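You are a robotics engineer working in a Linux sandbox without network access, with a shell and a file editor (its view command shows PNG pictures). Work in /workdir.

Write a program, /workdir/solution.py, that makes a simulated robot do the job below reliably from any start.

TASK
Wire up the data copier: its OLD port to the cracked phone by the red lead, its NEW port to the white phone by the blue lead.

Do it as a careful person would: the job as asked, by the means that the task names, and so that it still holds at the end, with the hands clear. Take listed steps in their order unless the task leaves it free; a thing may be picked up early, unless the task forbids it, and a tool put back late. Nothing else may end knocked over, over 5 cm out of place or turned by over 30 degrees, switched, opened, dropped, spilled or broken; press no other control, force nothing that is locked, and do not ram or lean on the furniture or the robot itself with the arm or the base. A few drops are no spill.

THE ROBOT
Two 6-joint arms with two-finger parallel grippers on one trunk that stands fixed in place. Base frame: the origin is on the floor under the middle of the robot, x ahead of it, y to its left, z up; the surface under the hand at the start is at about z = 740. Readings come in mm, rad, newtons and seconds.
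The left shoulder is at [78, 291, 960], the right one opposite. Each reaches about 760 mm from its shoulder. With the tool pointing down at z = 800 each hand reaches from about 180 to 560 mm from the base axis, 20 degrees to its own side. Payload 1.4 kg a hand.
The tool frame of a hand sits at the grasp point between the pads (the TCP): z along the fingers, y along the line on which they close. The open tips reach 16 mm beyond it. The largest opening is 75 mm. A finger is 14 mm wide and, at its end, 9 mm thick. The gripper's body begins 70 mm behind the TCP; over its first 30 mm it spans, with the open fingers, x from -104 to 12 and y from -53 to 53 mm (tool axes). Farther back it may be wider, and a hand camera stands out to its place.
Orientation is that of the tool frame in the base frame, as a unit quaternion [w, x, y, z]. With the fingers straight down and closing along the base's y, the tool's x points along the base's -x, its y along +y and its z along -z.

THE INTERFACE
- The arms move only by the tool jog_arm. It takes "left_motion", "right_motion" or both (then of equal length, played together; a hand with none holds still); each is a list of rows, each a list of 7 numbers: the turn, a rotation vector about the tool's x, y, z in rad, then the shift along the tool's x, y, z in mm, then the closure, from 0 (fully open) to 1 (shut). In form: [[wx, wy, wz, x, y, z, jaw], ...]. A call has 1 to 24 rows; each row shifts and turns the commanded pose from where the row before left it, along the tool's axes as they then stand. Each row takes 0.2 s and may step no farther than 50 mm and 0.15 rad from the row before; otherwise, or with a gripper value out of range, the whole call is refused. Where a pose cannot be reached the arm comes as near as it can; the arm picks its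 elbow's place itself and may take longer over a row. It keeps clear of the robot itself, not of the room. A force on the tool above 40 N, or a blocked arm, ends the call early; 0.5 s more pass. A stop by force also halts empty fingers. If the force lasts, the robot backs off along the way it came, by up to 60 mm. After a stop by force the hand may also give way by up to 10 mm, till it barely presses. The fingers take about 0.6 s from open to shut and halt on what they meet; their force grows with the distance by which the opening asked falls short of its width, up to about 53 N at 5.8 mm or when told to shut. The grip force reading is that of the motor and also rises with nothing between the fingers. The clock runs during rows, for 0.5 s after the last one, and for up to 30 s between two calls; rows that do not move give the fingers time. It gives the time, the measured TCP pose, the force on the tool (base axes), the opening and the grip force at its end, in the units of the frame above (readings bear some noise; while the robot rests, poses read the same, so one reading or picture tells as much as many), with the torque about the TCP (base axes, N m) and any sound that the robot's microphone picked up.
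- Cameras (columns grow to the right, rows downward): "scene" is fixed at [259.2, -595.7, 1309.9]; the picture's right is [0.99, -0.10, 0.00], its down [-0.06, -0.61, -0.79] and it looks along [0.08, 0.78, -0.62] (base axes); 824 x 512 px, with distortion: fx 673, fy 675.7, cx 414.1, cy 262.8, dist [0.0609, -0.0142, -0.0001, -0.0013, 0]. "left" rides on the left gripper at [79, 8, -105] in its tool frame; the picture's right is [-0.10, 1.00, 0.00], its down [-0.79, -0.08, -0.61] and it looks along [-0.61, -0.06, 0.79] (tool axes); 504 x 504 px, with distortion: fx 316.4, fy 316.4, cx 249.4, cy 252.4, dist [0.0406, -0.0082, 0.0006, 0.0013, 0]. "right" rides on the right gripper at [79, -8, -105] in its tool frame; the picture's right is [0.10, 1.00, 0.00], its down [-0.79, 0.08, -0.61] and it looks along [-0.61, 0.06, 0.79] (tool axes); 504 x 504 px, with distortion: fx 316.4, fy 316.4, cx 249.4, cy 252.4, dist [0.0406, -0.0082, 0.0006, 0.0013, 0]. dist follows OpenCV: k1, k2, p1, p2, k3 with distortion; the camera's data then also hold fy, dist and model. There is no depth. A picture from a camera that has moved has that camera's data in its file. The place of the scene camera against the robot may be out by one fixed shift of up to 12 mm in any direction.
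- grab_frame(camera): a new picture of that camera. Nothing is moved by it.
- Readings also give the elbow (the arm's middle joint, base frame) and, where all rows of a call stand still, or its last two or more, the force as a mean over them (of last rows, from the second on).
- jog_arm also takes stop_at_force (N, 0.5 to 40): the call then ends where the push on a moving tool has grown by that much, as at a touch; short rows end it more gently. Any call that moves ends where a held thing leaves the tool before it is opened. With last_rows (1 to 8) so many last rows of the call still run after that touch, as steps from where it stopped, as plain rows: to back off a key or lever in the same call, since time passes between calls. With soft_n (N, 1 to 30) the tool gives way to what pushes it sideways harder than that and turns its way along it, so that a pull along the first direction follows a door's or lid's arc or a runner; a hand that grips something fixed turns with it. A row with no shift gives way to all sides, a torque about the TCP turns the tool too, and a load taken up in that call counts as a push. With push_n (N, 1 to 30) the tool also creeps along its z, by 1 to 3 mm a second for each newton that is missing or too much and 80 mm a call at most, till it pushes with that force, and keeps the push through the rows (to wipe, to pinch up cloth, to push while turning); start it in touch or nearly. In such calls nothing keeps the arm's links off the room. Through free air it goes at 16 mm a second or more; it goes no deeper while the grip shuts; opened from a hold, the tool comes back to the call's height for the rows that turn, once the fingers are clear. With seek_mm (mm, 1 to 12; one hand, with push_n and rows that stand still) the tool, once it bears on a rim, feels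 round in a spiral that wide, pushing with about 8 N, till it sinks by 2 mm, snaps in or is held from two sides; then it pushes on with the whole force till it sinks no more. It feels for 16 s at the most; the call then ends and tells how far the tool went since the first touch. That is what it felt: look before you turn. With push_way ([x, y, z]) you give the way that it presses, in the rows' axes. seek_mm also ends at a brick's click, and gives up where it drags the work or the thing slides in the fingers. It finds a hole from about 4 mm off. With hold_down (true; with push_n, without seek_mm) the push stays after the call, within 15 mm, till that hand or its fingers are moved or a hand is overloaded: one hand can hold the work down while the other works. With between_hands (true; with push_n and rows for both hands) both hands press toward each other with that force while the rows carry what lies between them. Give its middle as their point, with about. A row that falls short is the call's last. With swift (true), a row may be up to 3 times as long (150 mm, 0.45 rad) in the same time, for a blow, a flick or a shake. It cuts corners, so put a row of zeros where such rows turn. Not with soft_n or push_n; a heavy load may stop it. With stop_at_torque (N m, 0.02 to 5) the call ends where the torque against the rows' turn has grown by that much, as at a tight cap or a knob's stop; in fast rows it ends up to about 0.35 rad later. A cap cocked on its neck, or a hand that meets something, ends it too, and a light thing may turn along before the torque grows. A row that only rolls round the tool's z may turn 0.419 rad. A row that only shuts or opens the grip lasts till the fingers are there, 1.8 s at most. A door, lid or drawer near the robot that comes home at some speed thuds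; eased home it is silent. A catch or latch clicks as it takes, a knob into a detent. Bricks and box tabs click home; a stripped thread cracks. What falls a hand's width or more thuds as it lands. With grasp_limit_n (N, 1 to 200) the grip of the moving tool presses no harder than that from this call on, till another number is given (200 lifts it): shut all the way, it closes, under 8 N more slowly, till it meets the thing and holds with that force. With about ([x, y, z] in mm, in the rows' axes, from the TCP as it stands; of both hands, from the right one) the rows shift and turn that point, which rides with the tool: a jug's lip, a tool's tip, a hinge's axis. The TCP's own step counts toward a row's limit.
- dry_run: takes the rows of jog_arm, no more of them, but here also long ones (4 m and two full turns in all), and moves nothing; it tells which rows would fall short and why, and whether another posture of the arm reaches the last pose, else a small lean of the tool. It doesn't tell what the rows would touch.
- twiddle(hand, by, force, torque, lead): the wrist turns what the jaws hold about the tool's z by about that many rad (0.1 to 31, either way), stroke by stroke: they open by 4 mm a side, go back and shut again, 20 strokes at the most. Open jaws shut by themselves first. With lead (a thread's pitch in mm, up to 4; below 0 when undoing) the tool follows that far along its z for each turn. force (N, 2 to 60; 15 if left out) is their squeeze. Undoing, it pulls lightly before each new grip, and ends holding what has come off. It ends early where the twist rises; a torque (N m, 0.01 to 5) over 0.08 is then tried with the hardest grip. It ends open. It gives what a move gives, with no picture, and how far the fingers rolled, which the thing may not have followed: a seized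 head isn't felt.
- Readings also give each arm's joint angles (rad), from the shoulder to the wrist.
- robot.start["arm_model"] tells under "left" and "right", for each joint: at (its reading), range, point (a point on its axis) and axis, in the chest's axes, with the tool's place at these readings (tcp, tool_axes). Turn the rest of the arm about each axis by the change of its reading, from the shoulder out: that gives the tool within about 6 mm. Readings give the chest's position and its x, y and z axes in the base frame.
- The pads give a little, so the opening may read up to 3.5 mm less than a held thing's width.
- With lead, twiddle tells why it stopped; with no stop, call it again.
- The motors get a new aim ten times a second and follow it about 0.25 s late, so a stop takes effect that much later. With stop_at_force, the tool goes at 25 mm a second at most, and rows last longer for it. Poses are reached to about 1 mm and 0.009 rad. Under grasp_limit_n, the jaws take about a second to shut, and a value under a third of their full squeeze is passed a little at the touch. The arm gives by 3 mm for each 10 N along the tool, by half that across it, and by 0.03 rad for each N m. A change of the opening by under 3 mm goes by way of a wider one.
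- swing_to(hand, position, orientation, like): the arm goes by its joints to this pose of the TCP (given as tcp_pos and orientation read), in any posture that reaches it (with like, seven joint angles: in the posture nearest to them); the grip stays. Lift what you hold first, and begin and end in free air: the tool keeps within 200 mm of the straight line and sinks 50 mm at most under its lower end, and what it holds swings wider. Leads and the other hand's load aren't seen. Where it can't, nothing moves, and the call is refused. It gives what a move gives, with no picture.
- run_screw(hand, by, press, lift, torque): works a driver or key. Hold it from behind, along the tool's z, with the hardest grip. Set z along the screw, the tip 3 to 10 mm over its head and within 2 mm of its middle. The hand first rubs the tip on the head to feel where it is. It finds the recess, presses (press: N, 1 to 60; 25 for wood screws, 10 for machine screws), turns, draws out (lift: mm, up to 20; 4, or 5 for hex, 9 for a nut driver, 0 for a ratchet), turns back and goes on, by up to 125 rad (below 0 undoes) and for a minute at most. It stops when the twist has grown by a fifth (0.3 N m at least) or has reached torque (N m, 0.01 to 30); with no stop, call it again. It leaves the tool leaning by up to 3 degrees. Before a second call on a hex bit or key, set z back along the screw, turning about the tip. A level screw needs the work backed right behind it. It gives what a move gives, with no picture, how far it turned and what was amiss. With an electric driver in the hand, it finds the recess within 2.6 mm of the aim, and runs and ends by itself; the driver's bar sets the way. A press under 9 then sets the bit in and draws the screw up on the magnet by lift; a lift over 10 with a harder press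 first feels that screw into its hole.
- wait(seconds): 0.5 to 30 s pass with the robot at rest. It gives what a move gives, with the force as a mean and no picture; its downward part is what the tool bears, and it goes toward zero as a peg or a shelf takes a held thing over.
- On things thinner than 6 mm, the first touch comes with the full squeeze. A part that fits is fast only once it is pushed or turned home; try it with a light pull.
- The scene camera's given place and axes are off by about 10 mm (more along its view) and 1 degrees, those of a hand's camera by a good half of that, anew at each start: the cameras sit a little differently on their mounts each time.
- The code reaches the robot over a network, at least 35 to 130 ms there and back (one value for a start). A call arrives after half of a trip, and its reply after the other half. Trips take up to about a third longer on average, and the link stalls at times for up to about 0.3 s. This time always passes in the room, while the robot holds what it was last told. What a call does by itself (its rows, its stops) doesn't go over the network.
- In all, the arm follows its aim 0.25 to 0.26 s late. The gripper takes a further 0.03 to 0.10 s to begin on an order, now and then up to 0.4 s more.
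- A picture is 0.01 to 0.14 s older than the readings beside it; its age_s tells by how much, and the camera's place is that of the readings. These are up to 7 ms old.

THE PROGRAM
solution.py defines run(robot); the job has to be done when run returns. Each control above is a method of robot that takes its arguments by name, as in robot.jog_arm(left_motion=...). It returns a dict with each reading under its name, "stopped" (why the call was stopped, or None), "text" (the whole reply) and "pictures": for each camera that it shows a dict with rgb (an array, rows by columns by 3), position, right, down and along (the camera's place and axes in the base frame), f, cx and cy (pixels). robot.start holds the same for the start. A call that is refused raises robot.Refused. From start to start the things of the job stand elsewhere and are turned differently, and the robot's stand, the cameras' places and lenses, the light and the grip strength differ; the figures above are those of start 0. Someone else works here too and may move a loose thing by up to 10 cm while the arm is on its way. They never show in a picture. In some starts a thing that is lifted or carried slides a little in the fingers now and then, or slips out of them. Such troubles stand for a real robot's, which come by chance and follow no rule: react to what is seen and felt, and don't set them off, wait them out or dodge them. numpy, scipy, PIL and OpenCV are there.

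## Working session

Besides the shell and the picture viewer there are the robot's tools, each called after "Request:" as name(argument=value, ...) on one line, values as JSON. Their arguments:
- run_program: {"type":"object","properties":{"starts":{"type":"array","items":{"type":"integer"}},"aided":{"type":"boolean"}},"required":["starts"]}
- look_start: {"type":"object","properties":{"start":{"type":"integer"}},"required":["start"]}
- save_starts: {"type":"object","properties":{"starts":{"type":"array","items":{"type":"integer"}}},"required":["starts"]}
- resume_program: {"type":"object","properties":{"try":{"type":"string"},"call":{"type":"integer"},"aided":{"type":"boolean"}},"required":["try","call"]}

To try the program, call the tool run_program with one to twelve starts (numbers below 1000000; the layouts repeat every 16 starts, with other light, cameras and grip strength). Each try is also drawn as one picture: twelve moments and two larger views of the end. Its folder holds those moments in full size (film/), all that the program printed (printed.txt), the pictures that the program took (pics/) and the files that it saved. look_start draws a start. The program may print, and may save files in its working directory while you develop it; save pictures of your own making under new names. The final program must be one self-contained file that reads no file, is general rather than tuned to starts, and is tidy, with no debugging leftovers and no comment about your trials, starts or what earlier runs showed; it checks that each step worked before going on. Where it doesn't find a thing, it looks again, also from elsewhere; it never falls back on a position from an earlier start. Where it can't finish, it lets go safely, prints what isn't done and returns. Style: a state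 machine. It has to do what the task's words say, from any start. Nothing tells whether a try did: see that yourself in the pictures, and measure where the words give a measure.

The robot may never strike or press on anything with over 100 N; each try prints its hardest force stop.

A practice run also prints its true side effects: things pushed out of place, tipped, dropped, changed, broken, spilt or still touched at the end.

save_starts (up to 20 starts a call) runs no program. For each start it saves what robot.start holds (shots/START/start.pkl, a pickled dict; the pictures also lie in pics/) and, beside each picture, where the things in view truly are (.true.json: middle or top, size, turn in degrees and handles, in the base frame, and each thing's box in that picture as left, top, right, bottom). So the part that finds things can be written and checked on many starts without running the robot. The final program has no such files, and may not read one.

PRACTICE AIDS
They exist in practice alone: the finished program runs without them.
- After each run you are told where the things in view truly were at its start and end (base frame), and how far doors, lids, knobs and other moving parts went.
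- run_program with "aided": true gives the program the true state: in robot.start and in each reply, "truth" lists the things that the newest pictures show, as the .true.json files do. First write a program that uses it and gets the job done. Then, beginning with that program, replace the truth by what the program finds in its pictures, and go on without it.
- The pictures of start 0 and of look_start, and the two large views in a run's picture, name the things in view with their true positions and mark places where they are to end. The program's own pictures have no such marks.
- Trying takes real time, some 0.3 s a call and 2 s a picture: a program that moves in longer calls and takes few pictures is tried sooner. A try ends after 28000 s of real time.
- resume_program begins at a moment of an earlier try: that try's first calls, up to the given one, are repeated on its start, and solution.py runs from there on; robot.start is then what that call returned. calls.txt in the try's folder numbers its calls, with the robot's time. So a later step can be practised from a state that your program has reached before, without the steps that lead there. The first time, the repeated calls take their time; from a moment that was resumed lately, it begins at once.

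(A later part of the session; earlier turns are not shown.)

```bash
cd /workdir && cat vis.py models.py
```

```text
import numpy as np, cv2
from scipy.spatial import ConvexHull
from scipy.spatial.transform import Rotation as Rot

TABLE_Z = 740.0
DEGREE = np.pi / 180

def rotation(vector):
    return cv2.Rodrigues(np.asarray(vector, float))[0]

def rotvec(matrix):
    return Rot.from_matrix(matrix).as_rotvec()

def frame(position=(0, 0, 0), axes=np.eye(3)):
    pose = np.eye(4)
    pose[:3, :3], pose[:3, 3] = axes, position
    return pose

def axes_from(rows):
    """The rotation whose x, y and z axes are nearest to these three vectors."""
    return Rot.from_matrix(np.array(rows, float).T).as_matrix()

def inverse(pose):
    return frame(-pose[:3, :3].T @ pose[:3, 3], pose[:3, :3].T)

def apply(pose, points):
    return np.asarray(points, float) @ pose[:3, :3].T + pose[:3, 3]

def nudge(pose, step):
    """The pose shifted by step[:3] and turned by step[3:], both in its own axes."""
    return pose @ frame(step[:3], rotation(step[3:]))

def offset(pose, other):
    """The step that nudges pose into other."""
    between = inverse(pose) @ other
    return np.r_[between[:3, 3], rotvec(between[:3, :3])]

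def level(x, y, z, yaw):
    return frame((x, y, z), rotation((0, 0, yaw)))

def yaw_of(pose):
    return float(np.arctan2(pose[1, 0], pose[0, 0]))

TABLE, UNKNOWN, METAL, BLACK, SCREEN, WHITE, RED, BLUE, FINGER, IGNORE = range(10)

def contrast_table():
    """For each pair of finishes, the mix of R, G and B that is higher on the first."""
    mix = np.zeros((10, 10, 3))
    def rule(firsts, seconds, weights):
        for a in firsts:
            for b in seconds:
                mix[a, b], mix[b, a] = weights, np.negative(weights)
    grey = (1 / 3, 1 / 3, 1 / 3)
    rule([WHITE, METAL], [BLACK, FINGER], grey)
    rule([WHITE], [SCREEN], grey)
    rule([UNKNOWN], [FINGER], grey)
    rule([TABLE], [METAL, WHITE, SCREEN], (-0.8, 1.3, -0.5))
    rule([TABLE], [BLACK, FINGER], (-0.5, 1.2, -0.2))
    rule([RED], [TABLE, UNKNOWN, METAL, BLACK, SCREEN, WHITE, FINGER, BLUE], (0.6, -0.4, -0.2))
    rule([BLUE], [TABLE, UNKNOWN, METAL, BLACK, SCREEN, WHITE, FINGER], (-0.4, -0.35, 0.75))
    return mix

CONTRAST = contrast_table()

def box(xs, ys, zs, corner=0.0, bevel=0.0, upright=2):
    """Vertices of a box, its edges along one axis rounded by corner, the others by bevel."""
    spans = np.sort(np.array([xs, ys, zs], float), axis=1)
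    a, b = [axis for axis in range(3) if axis != upright]
    arc = np.linspace(0, np.pi / 2, 4 if corner > 3 else 3 if corner else 1)
    levels = [(bevel, 0), (0.29 * bevel, 0.29 * bevel), (0, bevel)] if bevel else [(0, 0)]
    points = []
    for inset, drop in levels:
        for height in (spans[upright, 0] + drop, spans[upright, 1] - drop):
            for i, j in ((0, 0), (0, 1), (1, 0), (1, 1)):
                for angle in arc:
                    point = np.full(3, height)
                    point[a] = spans[a, i] + (1 - 2 * i) * (corner - (corner - inset) * np.cos(angle))
                    point[b] = spans[b, j] + (1 - 2 * j) * (corner - (corner - inset) * np.sin(angle))
                    points.append(point)
    return np.array(points)

class Solid:
    def __init__(self, vertices, finish, weight=1.0):
        self.vertices, self.finish, self.weight = np.asarray(vertices, float), finish, weight
        self.planes = np.unique(ConvexHull(self.vertices).equations.round(5), axis=0)

class Picture:
    def __init__(self, shot):
        lens = np.array([[shot['f'], 0, shot['cx']], [0, shot.get('fy', shot['f']), shot['cy']], [0, 0, 1.]])
        self.focal, self.centre = lens[[0, 1], [0, 1]], lens[:2, 2]
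        self.size = np.array(shot['rgb'].shape[1::-1])
        maps = cv2.initUndistortRectifyMap(lens, np.asarray(shot.get('dist', [0] * 5), float), None, lens, tuple(self.size), cv2.CV_32FC1)
        self.rgb = cv2.remap(np.asarray(shot['rgb'], np.float32), *maps, cv2.INTER_CUBIC, borderMode=cv2.BORDER_REPLICATE)
        self.rgb = cv2.GaussianBlur(self.rgb, (0, 0), 0.6)
        self.told = frame(shot['position'], axes_from([shot['right'], shot['down'], shot['along']]))
        red, green, blue = cv2.split(self.rgb)
        self.masks = {RED: (red > 1.65 * green + 8) & (red > 1.65 * blue + 8), BLUE: (blue > 1.5 * red + 8) & (blue > 1.22 * green + 6)}
    def project(self, points):
        return points[:, :2] / points[:, 2:] * self.focal + self.centre
    def rays(self, pixels):
        pixels = np.asarray(pixels, float).reshape(-1, 2)
        return np.c_[(pixels - self.centre) / self.focal, np.ones(len(pixels))]
    def sample(self, pixels):
        pixels = pixels.astype(np.float32)
        return cv2.remap(self.rgb, pixels[..., 0], pixels[..., 1], cv2.INTER_LINEAR, borderMode=cv2.BORDER_REPLICATE)

def cast(picture, camera, things, pixels):
    """What each pixel shows: the index of the thing and of its solid, its finish and its depth."""
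    rays = picture.rays(pixels)
    sink = -(rays @ camera[2, :3])
    depth = np.where(sink > 0.02, (camera[2, 3] - TABLE_Z + 0.3) / np.maximum(sink, 0.02), 1e5)
    finish = np.where(depth < 1e5, TABLE, UNKNOWN)
    owner = np.full((len(rays), 2), -1)
    for t, (solids, pose) in enumerate(things):
        to_thing = inverse(pose) @ camera
        to_camera, ways = inverse(to_thing), rays @ to_thing[:3, :3].T
        for s, solid in enumerate(solids):
            corners = apply(to_camera, solid.vertices)
            near = np.arange(len(rays))
            if corners[:, 2].max() < 1: continue
            if corners[:, 2].min() > 1:
                outline = picture.project(corners)
                near = np.flatnonzero(((pixels >= outline.min(0)) & (pixels <= outline.max(0))).all(1))
            slope = ways[near] @ solid.planes[:, :3].T
            reach = -(solid.planes[:, :3] @ to_thing[:3, 3] + solid.planes[:, 3]) / np.where(slope == 0, 1e-9, slope)
            enter, leave = np.where(slope < 0, reach, 0).max(1), np.where(slope >= 0, reach, 1e6).min(1)
            hit = (enter <= leave) & (enter < depth[near])
            depth[near[hit]], finish[near[hit]], owner[near[hit]] = enter[hit], solid.finish, (t, s)
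    return owner, finish, depth

def outline_points(picture, camera, things, wanted, spacing=3.0):
    """Points on the visible outlines of the wanted things, with the contrast that each should show."""
    found = []
    for t in wanted:
        solids, pose = things[t]
        to_camera = inverse(camera) @ pose
        for s, solid in enumerate(solids):
            corners = apply(to_camera, solid.vertices)
            if not solid.weight or corners[:, 2].min() < 15:
                continue
            flat = picture.project(corners)
            ring = cv2.convexHull(flat.astype(np.float32), returnPoints=False).ravel()
            after = np.roll(ring, -1)
            sides = flat[after] - flat[ring]
            lengths = np.maximum(np.linalg.norm(sides, axis=1), 1e-6)
            ends = np.cumsum(lengths)
            marks = np.arange(spacing / 2, min(ends[-1], 4000), spacing)
            k = np.searchsorted(ends, marks)
            share = 1 - (ends[k] - marks) / lengths[k]
            z0, z1 = corners[ring[k], 2], corners[after[k], 2]
            share = (share * z0 / (share * z0 + (1 - share) * z1))[:, None]
            local = solid.vertices[ring[k]] * (1 - share) + solid.vertices[after[k]] * share
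            normal = np.c_[sides[k, 1], -sides[k, 0]] / lengths[k, None]
            found.append(np.c_[local, picture.project(apply(to_camera, local)), normal, np.tile([t, s, solid.weight], (len(k), 1)), ring[k], after[k], share])
    found = np.vstack(found) if found else np.zeros((0, 13))
    found = found[((found[:, 3:5] > 4) & (found[:, 3:5] < picture.size - 5)).all(1)]
    pixel, normal, n = found[:, 3:5], found[:, 5:7], len(found)
    along = normal[:, ::-1] * (1, -1)
    probes = [pixel - 0.3 * normal, pixel + 0.3 * normal, pixel + 0.3 * normal + 1.5 * along, pixel + 0.3 * normal - 1.5 * along, pixel + 3 * normal, pixel - 3 * normal]
    owner, finish, depth = cast(picture, camera, things, np.vstack(probes))
    owner, finish, depth = owner.reshape(6, n, 2), finish.reshape(6, n), depth.reshape(6, n)
    finish[(finish == TABLE) & (depth > depth[0] + 260)] = UNKNOWN
    mix = CONTRAST[finish[0], finish[1]]
    keep = (owner[0] == found[:, 7:9]).all(1) & mix.any(1) & (finish[2] == finish[1]) & (finish[3] == finish[1])
    keep &= ~((owner[1:, :, 0] != owner[0, :, 0]) & (owner[1:, :, 0] >= 0) & (depth[1:] < depth[0] - 3)).any(0)
    for colour, mask in picture.masks.items():
        stray = cv2.dilate(mask.astype(np.uint8), np.ones((5, 5), np.uint8))[pixel[:, 1].round().astype(int), pixel[:, 0].round().astype(int)] > 0
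        keep &= ~stray | (finish == colour).any(0)
    found = found[keep]
    return dict(local=found[:, :3], pixel=found[:, 3:5], normal=found[:, 5:7], thing=found[:, 7].astype(int), solid=found[:, 8].astype(int), weight=found[:, 9], mix=mix[keep], bary=found[:, 10:13])

def find_edges(picture, points, reach):
    """For each outline point, how far along its normal the edge lies, and how sure that is."""
    steps = np.arange(-reach - 1, reach + 1.01, 0.5)
    normal = points['normal']
    line = points['pixel'][:, None] + steps[None, :, None] * normal[:, None]
    along = (normal[:, ::-1] * (1, -1))[:, None]
    colours = (picture.sample(line) + picture.sample(line + along) + picture.sample(line - along)) / 3
    profile = np.einsum('nkc,nc->nk', colours, points['mix'])
    fall, steps = profile[:, :-2] - profile[:, 2:], steps[1:-1]
    peak = (fall[:, 1:-1] >= fall[:, :-2]) & (fall[:, 1:-1] > fall[:, 2:])
    score = np.where(peak, np.clip(fall[:, 1:-1], 0, 25), 0) * np.exp(-(steps[1:-1] / reach) ** 2)
    k, n = score.argmax(1) + 1, np.arange(len(fall))
    before, top, after = fall[n, k - 1], fall[n, k], fall[n, k + 1]
    shift = steps[k] + 0.25 * (before - after) / np.minimum(before - 2 * top + after, -1e-6)
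    sure = np.where(score.max(1) > 0, np.clip((top - 2.0) / 6.0, 0, 1), 0)
    return np.where(sure > 0, shift, 0), sure

def edge_slopes(picture, points_in_camera, normal):
    """How the edge's place along its normal changes as the point moves in the camera's axes."""
    x, y, z = points_in_camera.T
    n = normal * picture.focal
    return np.c_[n[:, 0] / z, n[:, 1] / z, -(n[:, 0] * x + n[:, 1] * y) / z ** 2]

def best_shift(picture, points, reach):
    """The shift in the picture at which the outline fits best."""
    smooth = cv2.GaussianBlur(picture.rgb, (0, 0), 1.2)
    gx, gy = cv2.Sobel(smooth, -1, 1, 0, scale=0.125), cv2.Sobel(smooth, -1, 0, 1, scale=0.125)
    r = int(reach)
    gx, gy = [cv2.copyMakeBorder(g, r, r, r, r, cv2.BORDER_CONSTANT) for g in (gx, gy)]
    total = np.zeros((2 * r + 1, 2 * r + 1), np.float32)
    for (u, v), (nx, ny), mix in zip(points['pixel'].round().astype(int), points['normal'].astype(np.float32), points['mix'].astype(np.float32)):
        window = np.s_[v:v + 2 * r + 1, u:u + 2 * r + 1]
        dx, dy = gx[window] @ mix, gy[window] @ mix
        total += np.clip(-(dx * nx + dy * ny) - np.abs(dx * ny - dy * nx), 0, 5)
    v, u = np.unravel_index(total.argmax(), total.shape)
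    return np.array([u - r, v - r])
from vis import *

def span(middle, half):
    return middle - half, middle + half

def copier_solids():
    """Origin: on the table under the middle of the port face; x points into the device."""
    solids = [Solid(box((0, 88.8), span(0, 64.8), (0, 59.9), 1.5, 1.5), BLACK, 0.5),
              Solid(box((-0.05, 0), span(0, 63.4), (2.0, 58.6)), WHITE)]
    for y, colour in ((32, RED), (-32, BLUE)):
        solids += [Solid(box((-0.1, 0), span(y, 25.0), (21.1, 56.6), 2.8, upright=0), colour),
                   Solid(box((-0.15, 0), span(y, 22.9), (23.2, 54.5), 1.5, upright=0), WHITE),
                   Solid(box((-0.2, 0), span(y, 6.7), span(38.8, 2.9)), BLACK, 3),
                   Solid(box((-0.2, 0), span(y, 15), (3.5, 20.2)), IGNORE, 0),
                   Solid(box((3.7, 29.3), span(y, 24.7), (59.9, 60), 2.5), colour)]
    return solids

def phone_solids(finish):
    """A phone in its holder. Origin: on the table under its port; x points into the phone."""
    solids = [Solid(box((6.5, 153.6), span(0, 45.5), (0, 6.2)), METAL, 0.3),
              Solid(box((14.5, 140), span(0, 29.5), (6.2, 27.2)), BLACK),
              Solid(box((0, 155.5), span(0, 37.8), (27.2, 40.6), 9.9, 1.5), finish),
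              Solid(box((3.8, 149.8), span(0, 34.1), (40.6, 40.7)), SCREEN)]
    if finish == BLACK:
        solids += [Solid(box((-0.1, 0), span(0, 5.8), span(33.7, 3.0)), WHITE, 3),
                   Solid(box((-0.2, 0), span(0, 4.3), span(33.7, 1.3)), BLACK, 3)]
    else:
        solids += [Solid(box((-0.2, 0), span(0, 5.0), span(33.7, 1.85)), BLACK, 5)]
    for side in (1, -1):
        solids += [Solid(box((66.3, 104.8), (side * 38.2, side * 44.7), (6.2, 37.3)), BLACK),
                   Solid(box((69.4, 91.3), (side * 45.5, side * 67.7), (0, 3.2)), METAL)]
    return solids

def plate_solids():
    """The plate on which the arms stand, in the chest's frame."""
    return [Solid(box((-160, 159), span(0, 420), (-101.5, -41.5)), BLACK, 0.1)]

class PlugKind:
    def __init__(self, length, width, height, shell_length, shell_width, shell_height):
        self.length, self.width, self.height = length, width, height
        self.shell_length, self.shell_width, self.shell_height = shell_length, shell_width, shell_height

WIDE = PlugKind(30, 17, 9, 10, 12, 4.5)
SMALL = PlugKind(26, 13, 8, 8, 8.3, 2.6)

def plug_solids(kind, colour):
    """Origin: the middle of the shoulder between body and metal shell; x points to the tip."""
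    turn = np.arange(10) * np.pi / 5
    def rod(x0, r0, x1, r1):
        return np.vstack([np.c_[np.full(10, x), r * np.cos(turn), r * np.sin(turn)] for x, r in ((x0, r0), (x1, r1))])
    return [Solid(box((-kind.length, 0), span(0, kind.width / 2), span(0, kind.height / 2), 2.4, 2.4, upright=0), colour),
            Solid(box((0, kind.shell_length), span(0, kind.shell_width / 2), span(0, kind.shell_height / 2)), METAL, 0.3),
            Solid(rod(-kind.length, 3.3, -kind.length - 8, 2.5), colour, 0.5),
            Solid(rod(-kind.length - 8, 2.6, -kind.length - 14, 3.0), colour, 0)]

FINGER_SECTIONS = [(16, 7, -5.3, 2.7), (-11, 7, -26, 7.4), (-55, 7, -57, 25.2), (-58, 7, -104, 25)]

def hand_solids(opening):
    """The fingers, from sections (z, rear x, front x, thickness), and the gripper's body, in the tool frame."""
    solids = [Solid(box((-104, 12), (-65, 65), (-110, -55)), IGNORE, 0)]
    for side in (1, -1):
        for i in range(3):
            corners = [(x, side * (opening / 2 + y), z) for z, rear, front, thick in FINGER_SECTIONS[i:i + 2]
                       for x in (rear, front) for y in (0, thick)]
            solids.append(Solid(corners, FINGER, (1, 0.3, 0)[i]))
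    return solids
```

```bash
cd /workdir && cat arm.py world.py
```

```text
from vis import *
class Chain:
    """Forward and inverse kinematics of one arm."""
    def __init__(self, start, side):
        model = start['arm_model'][side]
        self.live = [i for i, (low, high) in enumerate(model['range']) if high > low]
        chest = frame(start['chest position'], axes_from(start['chest axes']))
        self.points = apply(chest, np.array(model['point'])[self.live])
        self.axes = np.array(model['axis'])[self.live] @ chest[:3, :3].T
        self.axes /= np.linalg.norm(self.axes, axis=1)[:, None]
        self.zero = np.array(model['at'])[self.live]
        self.limits = np.array(model['range'])[self.live]
        self.tool = chest @ frame(model['tcp'], axes_from(model['tool_axes']))
    def walk(self, joints):
        moved, points, axes = np.eye(4), [], []
        for point, axis, angle in zip(self.points, self.axes, joints - self.zero):
            points.append(apply(moved, point))
            axes.append(moved[:3, :3] @ axis)
            turn = rotation(axis * angle)
            moved = moved @ frame(point - turn @ point, turn)
        return moved @ self.tool, np.array(points), np.array(axes)
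    def pose(self, joints):
        return self.walk(joints)[0]
    def jacobian(self, joints):
        """The tool's pose and its motion, in its own axes, for each joint's turn."""
        tool, points, axes = self.walk(joints)
        return tool, np.hstack([np.cross(axes, tool[:3, 3] - points) @ tool[:3, :3], axes @ tool[:3, :3]]).T
    def facing(self, point):
        """A middling posture whose arm points toward this place."""
        now, wanted = self.tool[:2, 3] - self.points[0, :2], point[:2] - self.points[0, :2]
        turn = np.arctan2(now[0] * wanted[1] - now[1] * wanted[0], now @ wanted)
        return np.array([self.zero[0] + turn * self.axes[0, 2], 0.6, 1.6, 0.5, 1.57, 0.0])
    def solve(self, target, guess):
        joints, scale = np.array(guess, float), np.array([1, 1, 1, 200, 200, 200])
        for _ in range(30):
            tool, slopes = self.jacobian(joints)
            error, slopes = offset(tool, target) * scale, slopes * scale[:, None]
            if np.abs(error).max() < 0.01:
                break
            step = np.linalg.solve(slopes.T @ slopes + 25 * np.eye(6), slopes.T @ error)
            joints += step * min(1, 0.3 / np.abs(step).max())
        return joints, float(np.abs(error).max())
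from vis import *
from models import *
from arm import *
import copy
from collections import namedtuple

Plug = namedtuple('Plug', 'kind colour device port partner')
PLUGS = {
    'wide red plug': Plug(WIDE, RED, 'copier', (0, 32, 38.8), 'small red plug'),
    'small red plug': Plug(SMALL, RED, 'cracked phone', (0, 0, 33.7), 'wide red plug'),
    'wide blue plug': Plug(WIDE, BLUE, 'copier', (0, -32, 38.8), 'small blue plug'),
    'small blue plug': Plug(SMALL, BLUE, 'white phone', (0, 0, 33.7), 'wide blue plug'),
}
DEVICES = ('copier', 'cracked phone', 'white phone')
SIDES = ('left', 'right')
SOLIDS = {'plate': plate_solids(), 'copier': copier_solids(),
          'cracked phone': phone_solids(BLACK), 'white phone': phone_solids(WHITE),
          **{name: plug_solids(plug.kind, plug.colour) for name, plug in PLUGS.items()}}
ARM_PARTS = [(side, part) for side in SIDES for part in ('joints', 'base', 'play', 'mount')]
BLOCKS = {name: np.arange(6 * i, 6 * i + 6) for i, name in enumerate([*ARM_PARTS, *SOLIDS])}


def spread(mm, degrees):
    """Standard deviations of a pose, from one or three numbers each for shift and turn."""
    return np.r_[np.broadcast_to(mm, 3), np.broadcast_to(degrees, 3) * DEGREE]


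PLAY = spread(1.2, 0.25)


def carry_over(pose):
    """Turns a small step of a frame into the step of another that sits at pose within it."""
    back = inverse(pose)
    matrix = np.kron(np.eye(2), back[:3, :3])
    matrix[:3, 3:] = np.cross(back[:3, 3], back[:3, :3].T).T
    return matrix


def told_pose(reply, side):
    w, x, y, z = reply[side + '_orientation']
    return frame(reply[side + '_tcp_pos'], Rot.from_quat([x, y, z, w]).as_matrix())


class World:
    """One Kalman filter over the arms' errors, the cameras' mounts and the poses of the things.

    The pose of the held plug is kept in the frame of the tool at work, all others in the base frame.
    """

    def __init__(self, start):
        self.chains = {side: Chain(start, side) for side in SIDES}
        self.side, self.held, self.seated = 'left', None, set()
        self.poses, self.joints, self.joint_errors, self.openings = {}, {}, {}, {}
        self.doubt = np.eye(6 * len(BLOCKS))
        self.place('plate', frame(start['chest position']), spread(2, 0.1))
        for side, chain in self.chains.items():
            self.joints[side], self.joint_errors[side] = chain.zero, np.zeros(6)
            self.forget((side, 'joints'), np.full(6, 2.5 * DEGREE))
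            self.place((side, 'base'), frame(chain.points[0]), spread(8, 1.5))
            self.place((side, 'play'), np.eye(4), PLAY)
            mount = inverse(told_pose(start, side)) @ Picture(start['pictures'][side]).told
            self.place((side, 'mount'), mount, spread((4, 4, 6), 0.6))
            self.follow(side, start)

    def copy(self):
        """A twin on which a guess can be tried."""
        twin = copy.copy(self)
        twin.poses, twin.joint_errors, twin.doubt = dict(self.poses), dict(self.joint_errors), self.doubt.copy()
        return twin

    def adopt(self, twin):
        vars(self).update(vars(twin))

    def forget(self, name, sigma):
        self.doubt[BLOCKS[name]] = self.doubt[:, BLOCKS[name]] = 0
        self.loosen(name, sigma)

    def loosen(self, name, sigma):
        self.doubt[BLOCKS[name], BLOCKS[name]] += sigma ** 2

    def place(self, name, pose, sigma):
        self.poses[name] = pose
        self.forget(name, sigma)

    def follow(self, side, reply):
        """Takes in an arm's readings; the farther it went, the less its last play tells."""
        joints = np.array(reply[side + '_joint angles'])[self.chains[side].live]
        kept, play = 0.9 * np.exp(-np.abs(joints - self.joints[side]).max() / 0.3), (side, 'play')
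        self.joints[side], self.openings[side] = joints, reply[side + '_width']
        self.poses[play] = nudge(np.eye(4), kept * offset(np.eye(4), self.poses[play]))
        self.doubt[BLOCKS[play]] *= kept
        self.doubt[:, BLOCKS[play]] *= kept
        self.loosen(play, PLAY * np.sqrt(1 - kept ** 2))

    def stand(self, side):
        """How the arm truly stands against its model."""
        return self.poses[side, 'base'] @ frame(-self.chains[side].points[0])

    def tool(self, side=None, joints=None):
        """The true pose of a tool, by default of the one at work and as it now stands."""
        side = side or self.side
        joints = self.joints[side] if joints is None else joints
        return self.stand(side) @ self.chains[side].pose(joints + self.joint_errors[side]) @ self.poses[side, 'play']

    def camera(self):
        return self.tool() @ self.poses[self.side, 'mount']

    def pose(self, name):
        return self.tool() @ self.poses[name] if name == self.held else self.poses[name]

    def port(self, name):
        """The pose of this plug when it is home."""
        return self.poses[PLUGS[name].device] @ frame(PLUGS[name].port)

    def joints_for(self, side, tool):
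        """The joint readings at which the tool truly has this pose, and how far they miss it."""
        chain, target = self.chains[side], inverse(self.stand(side)) @ tool @ inverse(self.poses[side, 'play'])
        joints, miss = chain.solve(target, chain.facing(target[:3, 3]))
        return joints - self.joint_errors[side], miss

    def scene(self):
        """The names of the known things, and their solids and poses."""
        names = [name for name in SOLIDS if name in self.poses]
        things = [(SOLIDS[name], self.pose(name)) for name in names]
        return names + ['hand'], things + [(hand_solids(self.openings[self.side]), self.tool())]

    def outline(self, picture, wanted, spacing):
        names, things = self.scene()
        indices = [names.index(name) for name in wanted if name in names]
        points = outline_points(picture, self.camera(), things, indices, spacing)
        points['name'] = np.array(names)[points['thing']]
        return points

    def slopes(self, picture, points):
        """How each outline point moves along its normal with each number of the filter."""
        side, tool, to_camera = self.side, self.tool(), inverse(self.camera())
        by_tool = np.zeros((6, len(self.doubt)))
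        by_tool[:, BLOCKS[side, 'joints']] = self.chains[side].jacobian(self.joints[side] + self.joint_errors[side])[1]
        by_tool[:, BLOCKS[side, 'base']] = carry_over(inverse(self.poses[side, 'base']) @ tool)
        by_tool[:, BLOCKS[side, 'play']] = np.eye(6)
        by_arm = carry_over(self.poses[side, 'mount']) @ by_tool
        slopes = np.zeros((len(points['name']), len(self.doubt)))
        for name in sorted(set(points['name'])):
            mine = np.flatnonzero(points['name'] == name)
            pose = to_camera @ (tool if name == 'hand' else self.pose(name))
            seen = apply(pose, points['local'][mine])
            slope = edge_slopes(picture, seen, points['normal'][mine])
            by_camera = -np.c_[slope, np.cross(seen, slope)]
            if name not in ('hand', self.held):
                slopes[mine] = by_camera @ by_arm
            slopes[np.ix_(mine, BLOCKS[side, 'mount'])] = by_camera
            if name != 'hand':
                slope = slope @ pose[:3, :3]
                slopes[np.ix_(mine, BLOCKS[name])] = np.c_[slope, np.cross(points['local'][mine], slope)]
        return slopes

    def shift(self, step):
        for side in SIDES:
            self.joint_errors[side] = self.joint_errors[side] + step[BLOCKS[side, 'joints']]
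        for name in self.poses:
            self.poses[name] = nudge(self.poses[name], step[BLOCKS[name]])

    def fit(self, picture, wanted, search=0, reaches=(5, 3, 2, 2)):
        """Fits the outlines of the wanted things to the picture; gives their weight and the share that fits.

        With search, the outline is first shifted as a whole by up to that many pixels. A plug is
        fitted alone, with the camera held still, and its blurred rim may be wider or narrower all round.
        """
        alone = wanted[0] in PLUGS
        free = BLOCKS[wanted[0]] if alone else np.arange(BLOCKS[DEVICES[-1]][-1] + 1)
        prior = np.eye(len(free) + 1) * (4 if alone else 1e6)
        prior[:-1, :-1] = np.linalg.inv(self.doubt[np.ix_(free, free)])
        gone, whole = np.zeros(len(prior)), np.zeros(len(self.doubt))
        for reach in ([None] if search else []) + list(reaches):
            points = self.outline(picture, wanted, (2.0 if alone else 3.0) if reach else 5.0)
            if len(points['name']) < 8:
                return 0.0, 0.0
            if reach:
                errors, sure = find_edges(picture, points, reach)
            else:
                errors, sure, reach = points['normal'] @ best_shift(picture, points, search), 1.0, 10
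            slopes, step = np.c_[self.slopes(picture, points)[:, free], np.ones(len(errors))], np.zeros(len(gone))
            for turn in range(5):
                outlier = ((errors - slopes @ step) / (0.3 * reach)) ** 2 if turn else 0
                weights = points['weight'] * sure / (1 + outlier) / (0.5 * reach) ** 2
                knowledge = prior + slopes.T @ (slopes * weights[:, None])
                step = np.linalg.solve(knowledge, slopes.T @ (weights * errors) - prior @ gone)
            gone[:-1] += step[:-1]
            whole[free] = step[:-1]
            self.shift(whole)
        self.doubt[np.ix_(free, free)] = np.linalg.inv(knowledge)[:-1, :-1]
        fits = (np.abs(errors - slopes @ step) < 1.0) & (sure > 0.3)
        trace.last = points, errors - slopes @ step, sure
        return float(points['weight'].sum()), float(np.average(fits, weights=points['weight']))
```

```bash
cd /workdir && cat sight.py plan.py
```

```text
from world import *

FIXED = (*DEVICES, 'plate')
LYING = spread((5, 5, 0.7), (5, 3, 12))
IN_PORT = spread((3, 0.5, 0.5), 1.5)
IN_HAND = spread((1.5, 1.5, 1.5), (0.7, 2.5, 0.7))


def on_height(picture, camera, pixels, z):
    """Where the rays through these pixels meet a level plane."""
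    ways = picture.rays(pixels) @ camera[:3, :3].T
    return camera[:3, 3] + ways * ((z - camera[2, 3]) / np.minimum(ways[:, 2], -1e-3))[:, None]


def silhouette(picture, pose, solids):
    """A mask of the pixels that these solids cover, at this pose in the camera's frame."""
    mask = np.zeros(picture.size[::-1], np.uint8)
    for solid in solids:
        corners = apply(pose, solid.vertices)
        if corners[:, 2].min() > 5:
            cv2.fillConvexPoly(mask, cv2.convexHull((picture.project(corners) * 8).round().astype(np.int32)), 1, shift=3)
    return mask > 0


def copier_guesses(picture, camera):
    """Poses of the copier that would explain its red OLD and blue NEW label side by side."""
    labels = {RED: [], BLUE: []}
    for colour, mask in picture.masks.items():
        mask = cv2.morphologyEx(mask.astype(np.uint8), cv2.MORPH_CLOSE, np.ones((3, 3), np.uint8))
        for ring in cv2.findContours(mask, cv2.RETR_EXTERNAL, cv2.CHAIN_APPROX_NONE)[0]:
            on_top = on_height(picture, camera, ring[:, 0], TABLE_Z + 60)[:, :2]
            middle, sides, _ = cv2.minAreaRect(on_top.astype(np.float32))
            if len(ring) > 12 and 12 < min(sides) < 55 and 25 < max(sides) < 85:
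                labels[colour].append(np.array(middle))
    return [level(*(red + blue) / 2, TABLE_Z, np.arctan2(blue[0] - red[0], red[1] - blue[1])) @ frame((-16.5, 0, 0))
            for red in labels[RED] for blue in labels[BLUE] if 42 < np.linalg.norm(red - blue) < 90]


def best_guess(world, picture, name, poses, sigma, search=0, reaches=(6, 4, 3, 2, 2)):
    """Fits a thing from each of these poses; gives the best score and the world that goes with it."""
    best = 0.0, world
    for pose in poses:
        twin = world.copy()
        twin.place(name, pose, sigma)
        weight, share = twin.fit(picture, [name], search, reaches)
        best = max(best, (share * weight / (weight + 3), twin), key=lambda tried: tried[0])
    return best


def sight_devices(world, picture):
    """Finds the devices that are not yet known: the copier by its labels, the phones in the row beside it."""
    if 'copier' not in world.poses:
        guesses = copier_guesses(picture, world.camera())
        score, twin = best_guess(world, picture, 'copier', guesses, spread((30, 30, 0.01), (0.01, 0.01, 6)), 10, (8, 6, 4, 3, 2, 2))
        trace('copier', score)
        if score < 0.55:
            return
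        world.adopt(twin)
    for name in DEVICES[1:]:
        if name not in world.poses:
            row = [world.poses['copier'] @ frame((0, way * y, 0)) for way in (1, -1) for y in range(135, 300, 50)]
            score, twin = best_guess(world, picture, name, row, spread((15, 25, 0.01), (0.01, 0.01, 2)), 25, (4, 3, 2, 2))
            trace(name, score, name in twin.poses and deg(offset(twin.poses['copier'], twin.poses[name])))
            if score > 0.6:
                world.adopt(twin)


def register(world, picture):
    """Finds the camera's true pose from the things that stand fixed; tells whether that worked."""
    for name in DEVICES:
        world.loosen(name, spread((0.15, 0.15, 0), (0, 0, 0.05)))
    points = world.outline(picture, FIXED, 8.0)
    if points['weight'].sum() < 12:
        return False
    slopes = world.slopes(picture, points)
    doubt = np.sqrt(np.percentile(np.sum(slopes @ world.doubt * slopes, axis=1), 80))
    for search in np.clip([2.5 * doubt, 6 * doubt], 6, 90):
        twin = world.copy()
        weight, share = twin.fit(picture, FIXED, search, (12, 8, 5, 3, 2, 2) if search > 20 else (5, 3, 2, 2))
        trace.fit = round(search), round(weight), round(share, 2)
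        if share > 0.62:
            world.adopt(twin)
            return True
    trace('not registered', trace.fit)
    return False


def plug_patches(world, picture, colour):
    """The mask of a lead's colour, and the middles of those patches that are too thick for its cord."""
    camera, mask = world.camera(), picture.masks[colour].copy()
    printed = [solid for solid in SOLIDS['copier'] if solid.finish in (RED, BLUE, IGNORE)]
    mask &= ~silhouette(picture, inverse(camera) @ world.poses['copier'], printed)
    for name in world.seated:
        mask &= ~silhouette(picture, inverse(camera) @ world.poses[name], SOLIDS[name])
    depth = (on_height(picture, camera, np.c_[columns, rows], TABLE_Z + 5) - camera[:3, 3]) @ camera[:3, 2]
    radius = cv2.distanceTransform(mask.astype(np.uint8), cv2.DIST_L2, 5)[rows, columns] * depth / picture.focal[0]
    thick = np.zeros(mask.shape, np.uint8)
    thick[rows, columns] = (radius > 4.0) & (depth < 480)
    middles = cv2.connectedComponentsWithStats(cv2.dilate(thick, np.ones((3, 3), np.uint8)))[3]
    return mask, middles[1:]


def lying_guesses(world, picture, name, mask, pixel):
    """The two poses on the table in which the plug best explains the patch at this pixel."""
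    kind, camera, solids = PLUGS[name].kind, world.camera(), SOLIDS[name]
    middle, scored = on_height(picture, camera, pixel, TABLE_Z + kind.height / 2)[0], []
    for yaw in np.arange(24) * np.pi / 12:
        pose = level(*middle, yaw) @ frame((kind.length / 2, 0, 0))
        body, shell, tail = (silhouette(picture, inverse(camera) @ pose, part) for part in (solids[:1], solids[1:2], solids[2:]))
        cover = [np.count_nonzero(mask & part) / (np.count_nonzero(part) + 3) for part in (body, tail & ~body, shell & ~body)]
        scored.append((cover[0] + 0.3 * cover[1] - 0.2 * cover[2], pose))
    return [pose for score, pose in sorted(scored, key=lambda guess: -guess[0])[:2] if score > 0.6]


def in_view(world, picture, name):
    """Whether the whole plug lies within the picture."""
    corners = apply(inverse(world.camera()) @ world.pose(name), np.vstack([solid.vertices for solid in SOLIDS[name][:3]]))
    pixels = picture.project(corners)
    return corners[:, 2].min() > 20 and pixels.min() > 4 and (pixels < picture.size - 5).all()


def sight_lying(world, picture, colour):
    """Finds the plugs of a lead that lie on the table; gives the names of those that were seen well."""
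    loose = [name for name, plug in PLUGS.items() if plug.colour == colour and name not in (world.held, *world.seated)]
    bare = world.copy()
    for name in loose:
        bare.poses.pop(name, None)
    mask, patches = plug_patches(bare, picture, colour)
    found = {}
    for pixel in patches:
        tried = [(*best_guess(bare, picture, name, lying_guesses(bare, picture, name, mask, pixel), LYING), name) for name in loose]
        score, twin, name = max(tried, key=lambda guess: guess[0])
        if score > 0.3: trace(' patch', pixel.round(), [(n, round(s, 2)) for s, _, n in tried])
        if score > found.get(name, (0.66,))[0] and in_view(twin, picture, name):
            found[name] = score, twin.poses[name]
    for name, (_, pose) in found.items():
        world.place(name, pose, LYING)
        trace.plug(world, name)
    return set(found)


def sight_near(world, picture, name, pose, sigma, search=0):
    """Fits a plug that should be near this pose; tells whether it is there."""
    score, twin = best_guess(world, picture, name, [pose], sigma, search, (4, 3, 2, 2))
    trace.score = round(score, 2)
    if score > 0.62:
        world.adopt(twin)
    return score > 0.62
from sight import *
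from functools import lru_cache
from itertools import islice, product

TILTS = np.array([28, 34, 22, 40, 15, 8, 0, -8, -15, -20, -25]) * DEGREE  # the best first
GRIP_BACK = 20.5   # from the plug's shoulder back to the TCP
OPEN = 36.0        # the opening with which the fingers come down round a plug
STAND_OFF = 16.0   # the gap between tip and port at which the last approach begins
LEAD_SPAN = 370.0  # between the shoulders of a taut lead
Grip = namedtuple('Grip', 'side tool')  # which arm, and the tool's pose in the plug's frame


def leaning(position, yaw, tilt):
    """A tool pose with the fingers pointing down, leaning by tilt toward the direction yaw."""
    return frame(position, rotation((0, 0, yaw)) @ rotation((0, -tilt, 0)) @ np.diag([-1.0, 1, -1]))


def raised(pose, height):
    return frame((0, 0, height)) @ pose


def laid_flat(pose, kind):
    """The pose in which a plug would lie on the table under this one."""
    return level(*pose[:2, 3], TABLE_Z + kind.height / 2, yaw_of(pose))


def grips(kind, turns=(0,)):
    """Ways to hold a plug by its sides with the fingertips level with its underside, the best first."""
    for turn, tilt, side in product(turns, TILTS, SIDES):
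        tips = 16 * np.cos(tilt) + max(7 * np.sin(tilt), -5.3 * np.sin(tilt))
        about_middle = level(-kind.length / 2, 0, 0, turn * DEGREE)
        yield Grip(side, about_middle @ leaning((kind.length / 2 - GRIP_BACK, 0, tips - kind.height / 2), 0, tilt))


@lru_cache(maxsize=None)
def hand_balls(opening):
    """Balls (x, y, z, radius) in the tool frame that cover the fingers, and others for the rest of the hand."""
    def line(first, last, count, radius):
        return np.c_[np.linspace(first, last, count), np.full(count, radius)]
    fingers = []
    for side, x, outer in product((1, -1), (1, 2), (0, 1)):
        corners = [(section[x], side * (opening / 2 + outer * section[3]), section[0]) for section in FINGER_SECTIONS]
        fingers += [line(a, b, 9, 0) for a, b in zip(corners, corners[1:])]
    body = [line((-90, y, z), (0, y, z), 7, 12) for y in (-45, 45) for z in (-75, -90)]
    body += [line((-44, 0, -100), (-44, 0, -175), 5, 34), line((0, 0, -122), (70, 0, -122), 7, 12)]
    body += [line((86, -8, -114), (86, 8, -114), 2, 17)]
    return np.vstack(fingers), np.vstack(body)


def obstacles(world, side, ignored=None):
    """Boxes (pose, lowest corner, highest corner) of which this arm must keep clear."""
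    idle = world.tool(SIDES[side == 'left'])
    boxes = [(world.poses['plate'], (-170, -430, -900), (165, 430, -32)), (idle, (-120, -80, -300), (115, 80, 35))]
    if 'copier' in world.poses:
        boxes += [(world.poses['copier'], (0, -65, 0), (89, 65, 60)), (world.poses['copier'], (-600, 430, 0), (600, 600, 900))]
    for name in DEVICES[1:]:
        if name in world.poses:
            boxes += [(world.poses[name], (0, -38, 0), (156, 38, 41)), (world.poses[name], (66, -46, 0), (105, 46, 38))]
    return boxes + [(world.poses[name], (-50, -9, -5), (0, 9, 5)) for name in world.seated if name != ignored]


def clearance(boxes, balls):
    gaps = []
    for pose, low, high in boxes:
        local = apply(inverse(pose), balls[:, :3])
        beyond = np.maximum(low - local, local - high)
        gaps.append((np.linalg.norm(beyond.clip(0), axis=1) + beyond.max(1).clip(max=0) - balls[:, 3]).min())
    return min(gaps)


def hand_clearance(boxes, tool, opening):
    """The least gap between the hand and the boxes or the table; the fingertips may touch the table."""
    fingers, body = (np.c_[apply(tool, balls[:, :3]), balls[:, 3]] for balls in hand_balls(round(opening)))
    above = min((body[:, 2] - body[:, 3]).min() - TABLE_Z - 8, fingers[:, 2].min() - TABLE_Z + 8)
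    return min(above, clearance(boxes, np.vstack([fingers, body])))


def arm_clearance(world, boxes, side, joints):
    """The least gap between the forearm or wrist and the boxes."""
    links = apply(world.stand(side), world.chains[side].walk(joints + world.joint_errors[side])[1])
    middles = np.vstack([np.linspace(links[2], links[3], 6), links[4]])
    return clearance(boxes, np.c_[middles, np.full(len(middles), 45)])


def reachable(world, side, tools, opening, ignored=None, gap=1.0, spare=0.1):
    """Whether the arm can take all these tool poses, clear of everything and with some joint travel to spare."""
    boxes, (low, high) = obstacles(world, side, ignored), world.chains[side].limits.T
    if any(hand_clearance(boxes, tool, opening) < gap for tool in tools):
        return False
    for tool in tools:
        joints, miss = world.joints_for(side, tool)
        if miss > 0.5 or min((joints - low).min(), (high - joints).min()) < spare or joints[2] < 0.3:
            return False
        if arm_clearance(world, boxes, side, joints) < 0:
            return False
    return True


def can_grasp(world, name, pose, grip):
    """Whether a plug at this pose can be taken, or let go, with this grip."""
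    tool = pose @ grip.tool
    return reachable(world, grip.side, [tool, raised(tool, 25), raised(tool, 55)], OPEN, name)


def can_insert(world, name, grip, gap=1.0, spare=0.1):
    """Whether a plug held with this grip can be pushed home and let go."""
    home = world.port(name) @ grip.tool
    before = world.port(name) @ frame((-STAND_OFF - PLUGS[name].kind.shell_length, 0, 0)) @ grip.tool
    return reachable(world, grip.side, [home, before, raised(home, 40)], 28, name, gap, spare)


def direct_grips(world, name):
    """The grips with which this plug can be pushed home, the best first."""
    return [grip for grip in grips(PLUGS[name].kind) if can_insert(world, name, grip)]


def handy_places(world, name):
    """Places on the table in front of the devices from which the plug can be taken straight to its port."""
    plug, direct = PLUGS[name], direct_grips(world, name)
    others = [world.poses[other] for other in PLUGS if other != name and other in world.poses]
    places = [laid_flat(world.port(name) @ level(x, y, 0, turn * DEGREE), plug.kind)
              for turn, x, y in product((0, -25, 25, -45), (-60, -95, -130, -165), range(-160, 200, 40))]
    places.sort(key=lambda place: np.linalg.norm(offset(world.port(name), place) * (1, 1, 0, 0, 0, 120)))
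    for place in places:
        if any(np.linalg.norm(apply(place, (-15, 0, 0))[:2] - apply(other, (-25, 0, 0))[:2]) < 60 for other in others):
            continue
        shifted = [place @ frame(step) for step in ((-10, 8, 0), (-10, -8, 0), (10, 0, 0))]
        if any(all(can_grasp(world, name, pose, grip) for pose in shifted) for grip in direct):
            yield place


def choose_grip(world, name, pose):
    """A grip for the plug at this pose: one that serves for its port, or else one that can move it."""
    for grip in direct_grips(world, name):
        if can_grasp(world, name, pose, grip):
            return grip
    places = None
    for grip in grips(PLUGS[name].kind, (0, 180, -25, 25, 155, 205, -45, 45)):
        if can_grasp(world, name, pose, grip):
            places = list(islice(handy_places(world, name), 12)) if places is None else places
            if any(can_grasp(world, name, place, grip) for place in places):
                return grip
    return None


def tow_pose(world, grip, stranded, position):
    """A tool pose to which to carry one end of a lead so that the other, now at position, is drawn into the open."""
    copier, kind = world.poses['copier'], PLUGS[stranded].kind
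    for drawn, turn in product(range(60, 220, 30), (90, 80, 100, -90, -80, -100, 70, 110)):
        along = level(*position[:2], TABLE_Z + kind.height / 2, yaw_of(copier) + turn * DEGREE)
        arrives, end = along @ level(drawn, 0, 0, np.pi), apply(along, (drawn + LEAD_SPAN, 0, 70))
        if not -195 < apply(inverse(copier), arrives[:3, 3])[0] < -55 or apply(inverse(copier), end)[0] > -40:
            continue
        short = along @ level(drawn - 50, 0, 0, np.pi)
        if not all(any(can_grasp(world, stranded, pose, way) for way in grips(kind, (0, 180))) for pose in (short, arrives)):
            continue
        for swing in (45, 20, 70, 0, 90):
            tool = level(*end, yaw_of(copier) + np.sign(turn) * swing * DEGREE) @ grip.tool
            if reachable(world, grip.side, [tool], 20, gap=10):
                return tool
    return None


def view_poses(world, point, distance, sides):
    """Arms and tool poses, one for each heading, that show a point on the table above the fingers."""
    ahead = yaw_of(world.poses['copier']) if 'copier' in world.poses else np.arctan2(point[1], point[0])
    for side, turn in product(sides, (0, -40, 40, -75, 75)):
        in_tool = apply(world.poses[side, 'mount'], (0, -0.3 * distance, distance))
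        for tilt in (15, 28, 0, 40, -12):
            tool = leaning(point, ahead + turn * DEGREE, tilt * DEGREE) @ frame(-in_tool)
            if reachable(world, side, [tool], 75, gap=15):
                yield side, tool
                break


def route(world, side, goal, opening):
    """Joint waypoints by which the arm gets to the goal's joints, over whatever stands in the way."""
    boxes, (low, high) = obstacles(world, side), world.chains[side].limits.T

    def gap(joints):
        tool = world.tool(side, joints)
        gaps = [hand_clearance(boxes, tool, opening), arm_clearance(world, boxes, side, joints)]
        if world.held and side == world.side:
            gaps.append(clearance(boxes, np.c_[apply(tool @ world.poses[world.held], [(0, 0, 0), (6, 0, 0)]), (8, 6)]))
        return min(gaps)

    def over(joints, height, out):
        tool = world.tool(side, joints)
        lifted = frame((out, 0, max(0, height - tool[2, 3]))) @ tool
        return np.clip(world.joints_for(side, lifted)[0], low + 0.03, high - 0.03)

    def margin(way):
        stops = [start] + way
        line = np.vstack([np.linspace(a, b, 12) for a, b in zip(stops, stops[1:])])
        gone = np.abs(line - start).max(1), np.abs(line - goal).max(1)
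        wanted = np.minimum(10, np.minimum(gap(start) - 2 + 25 * gone[0], gap(goal) - 2 + 25 * gone[1]))
        return min(gap(joints) - least for joints, least in zip(line, wanted))

    start, tried = world.joints[side], []
    for height, out in product(TABLE_Z + np.array([62, 90, 130, 180, 240]), (0, 35, 80)):
        way = [over(start, TABLE_Z + 62, 0), over(start, height, out), over(goal, height, out), over(goal, TABLE_Z + 62, 0), goal]
        tried.append((margin(way), way))
        if tried[-1][0] >= 0:
            break
    trace.route = len(tried), round(max(m for m, _ in tried), 1)
    best, way = max(tried, key=lambda option: option[0])
    return way if best > -8 else None
```

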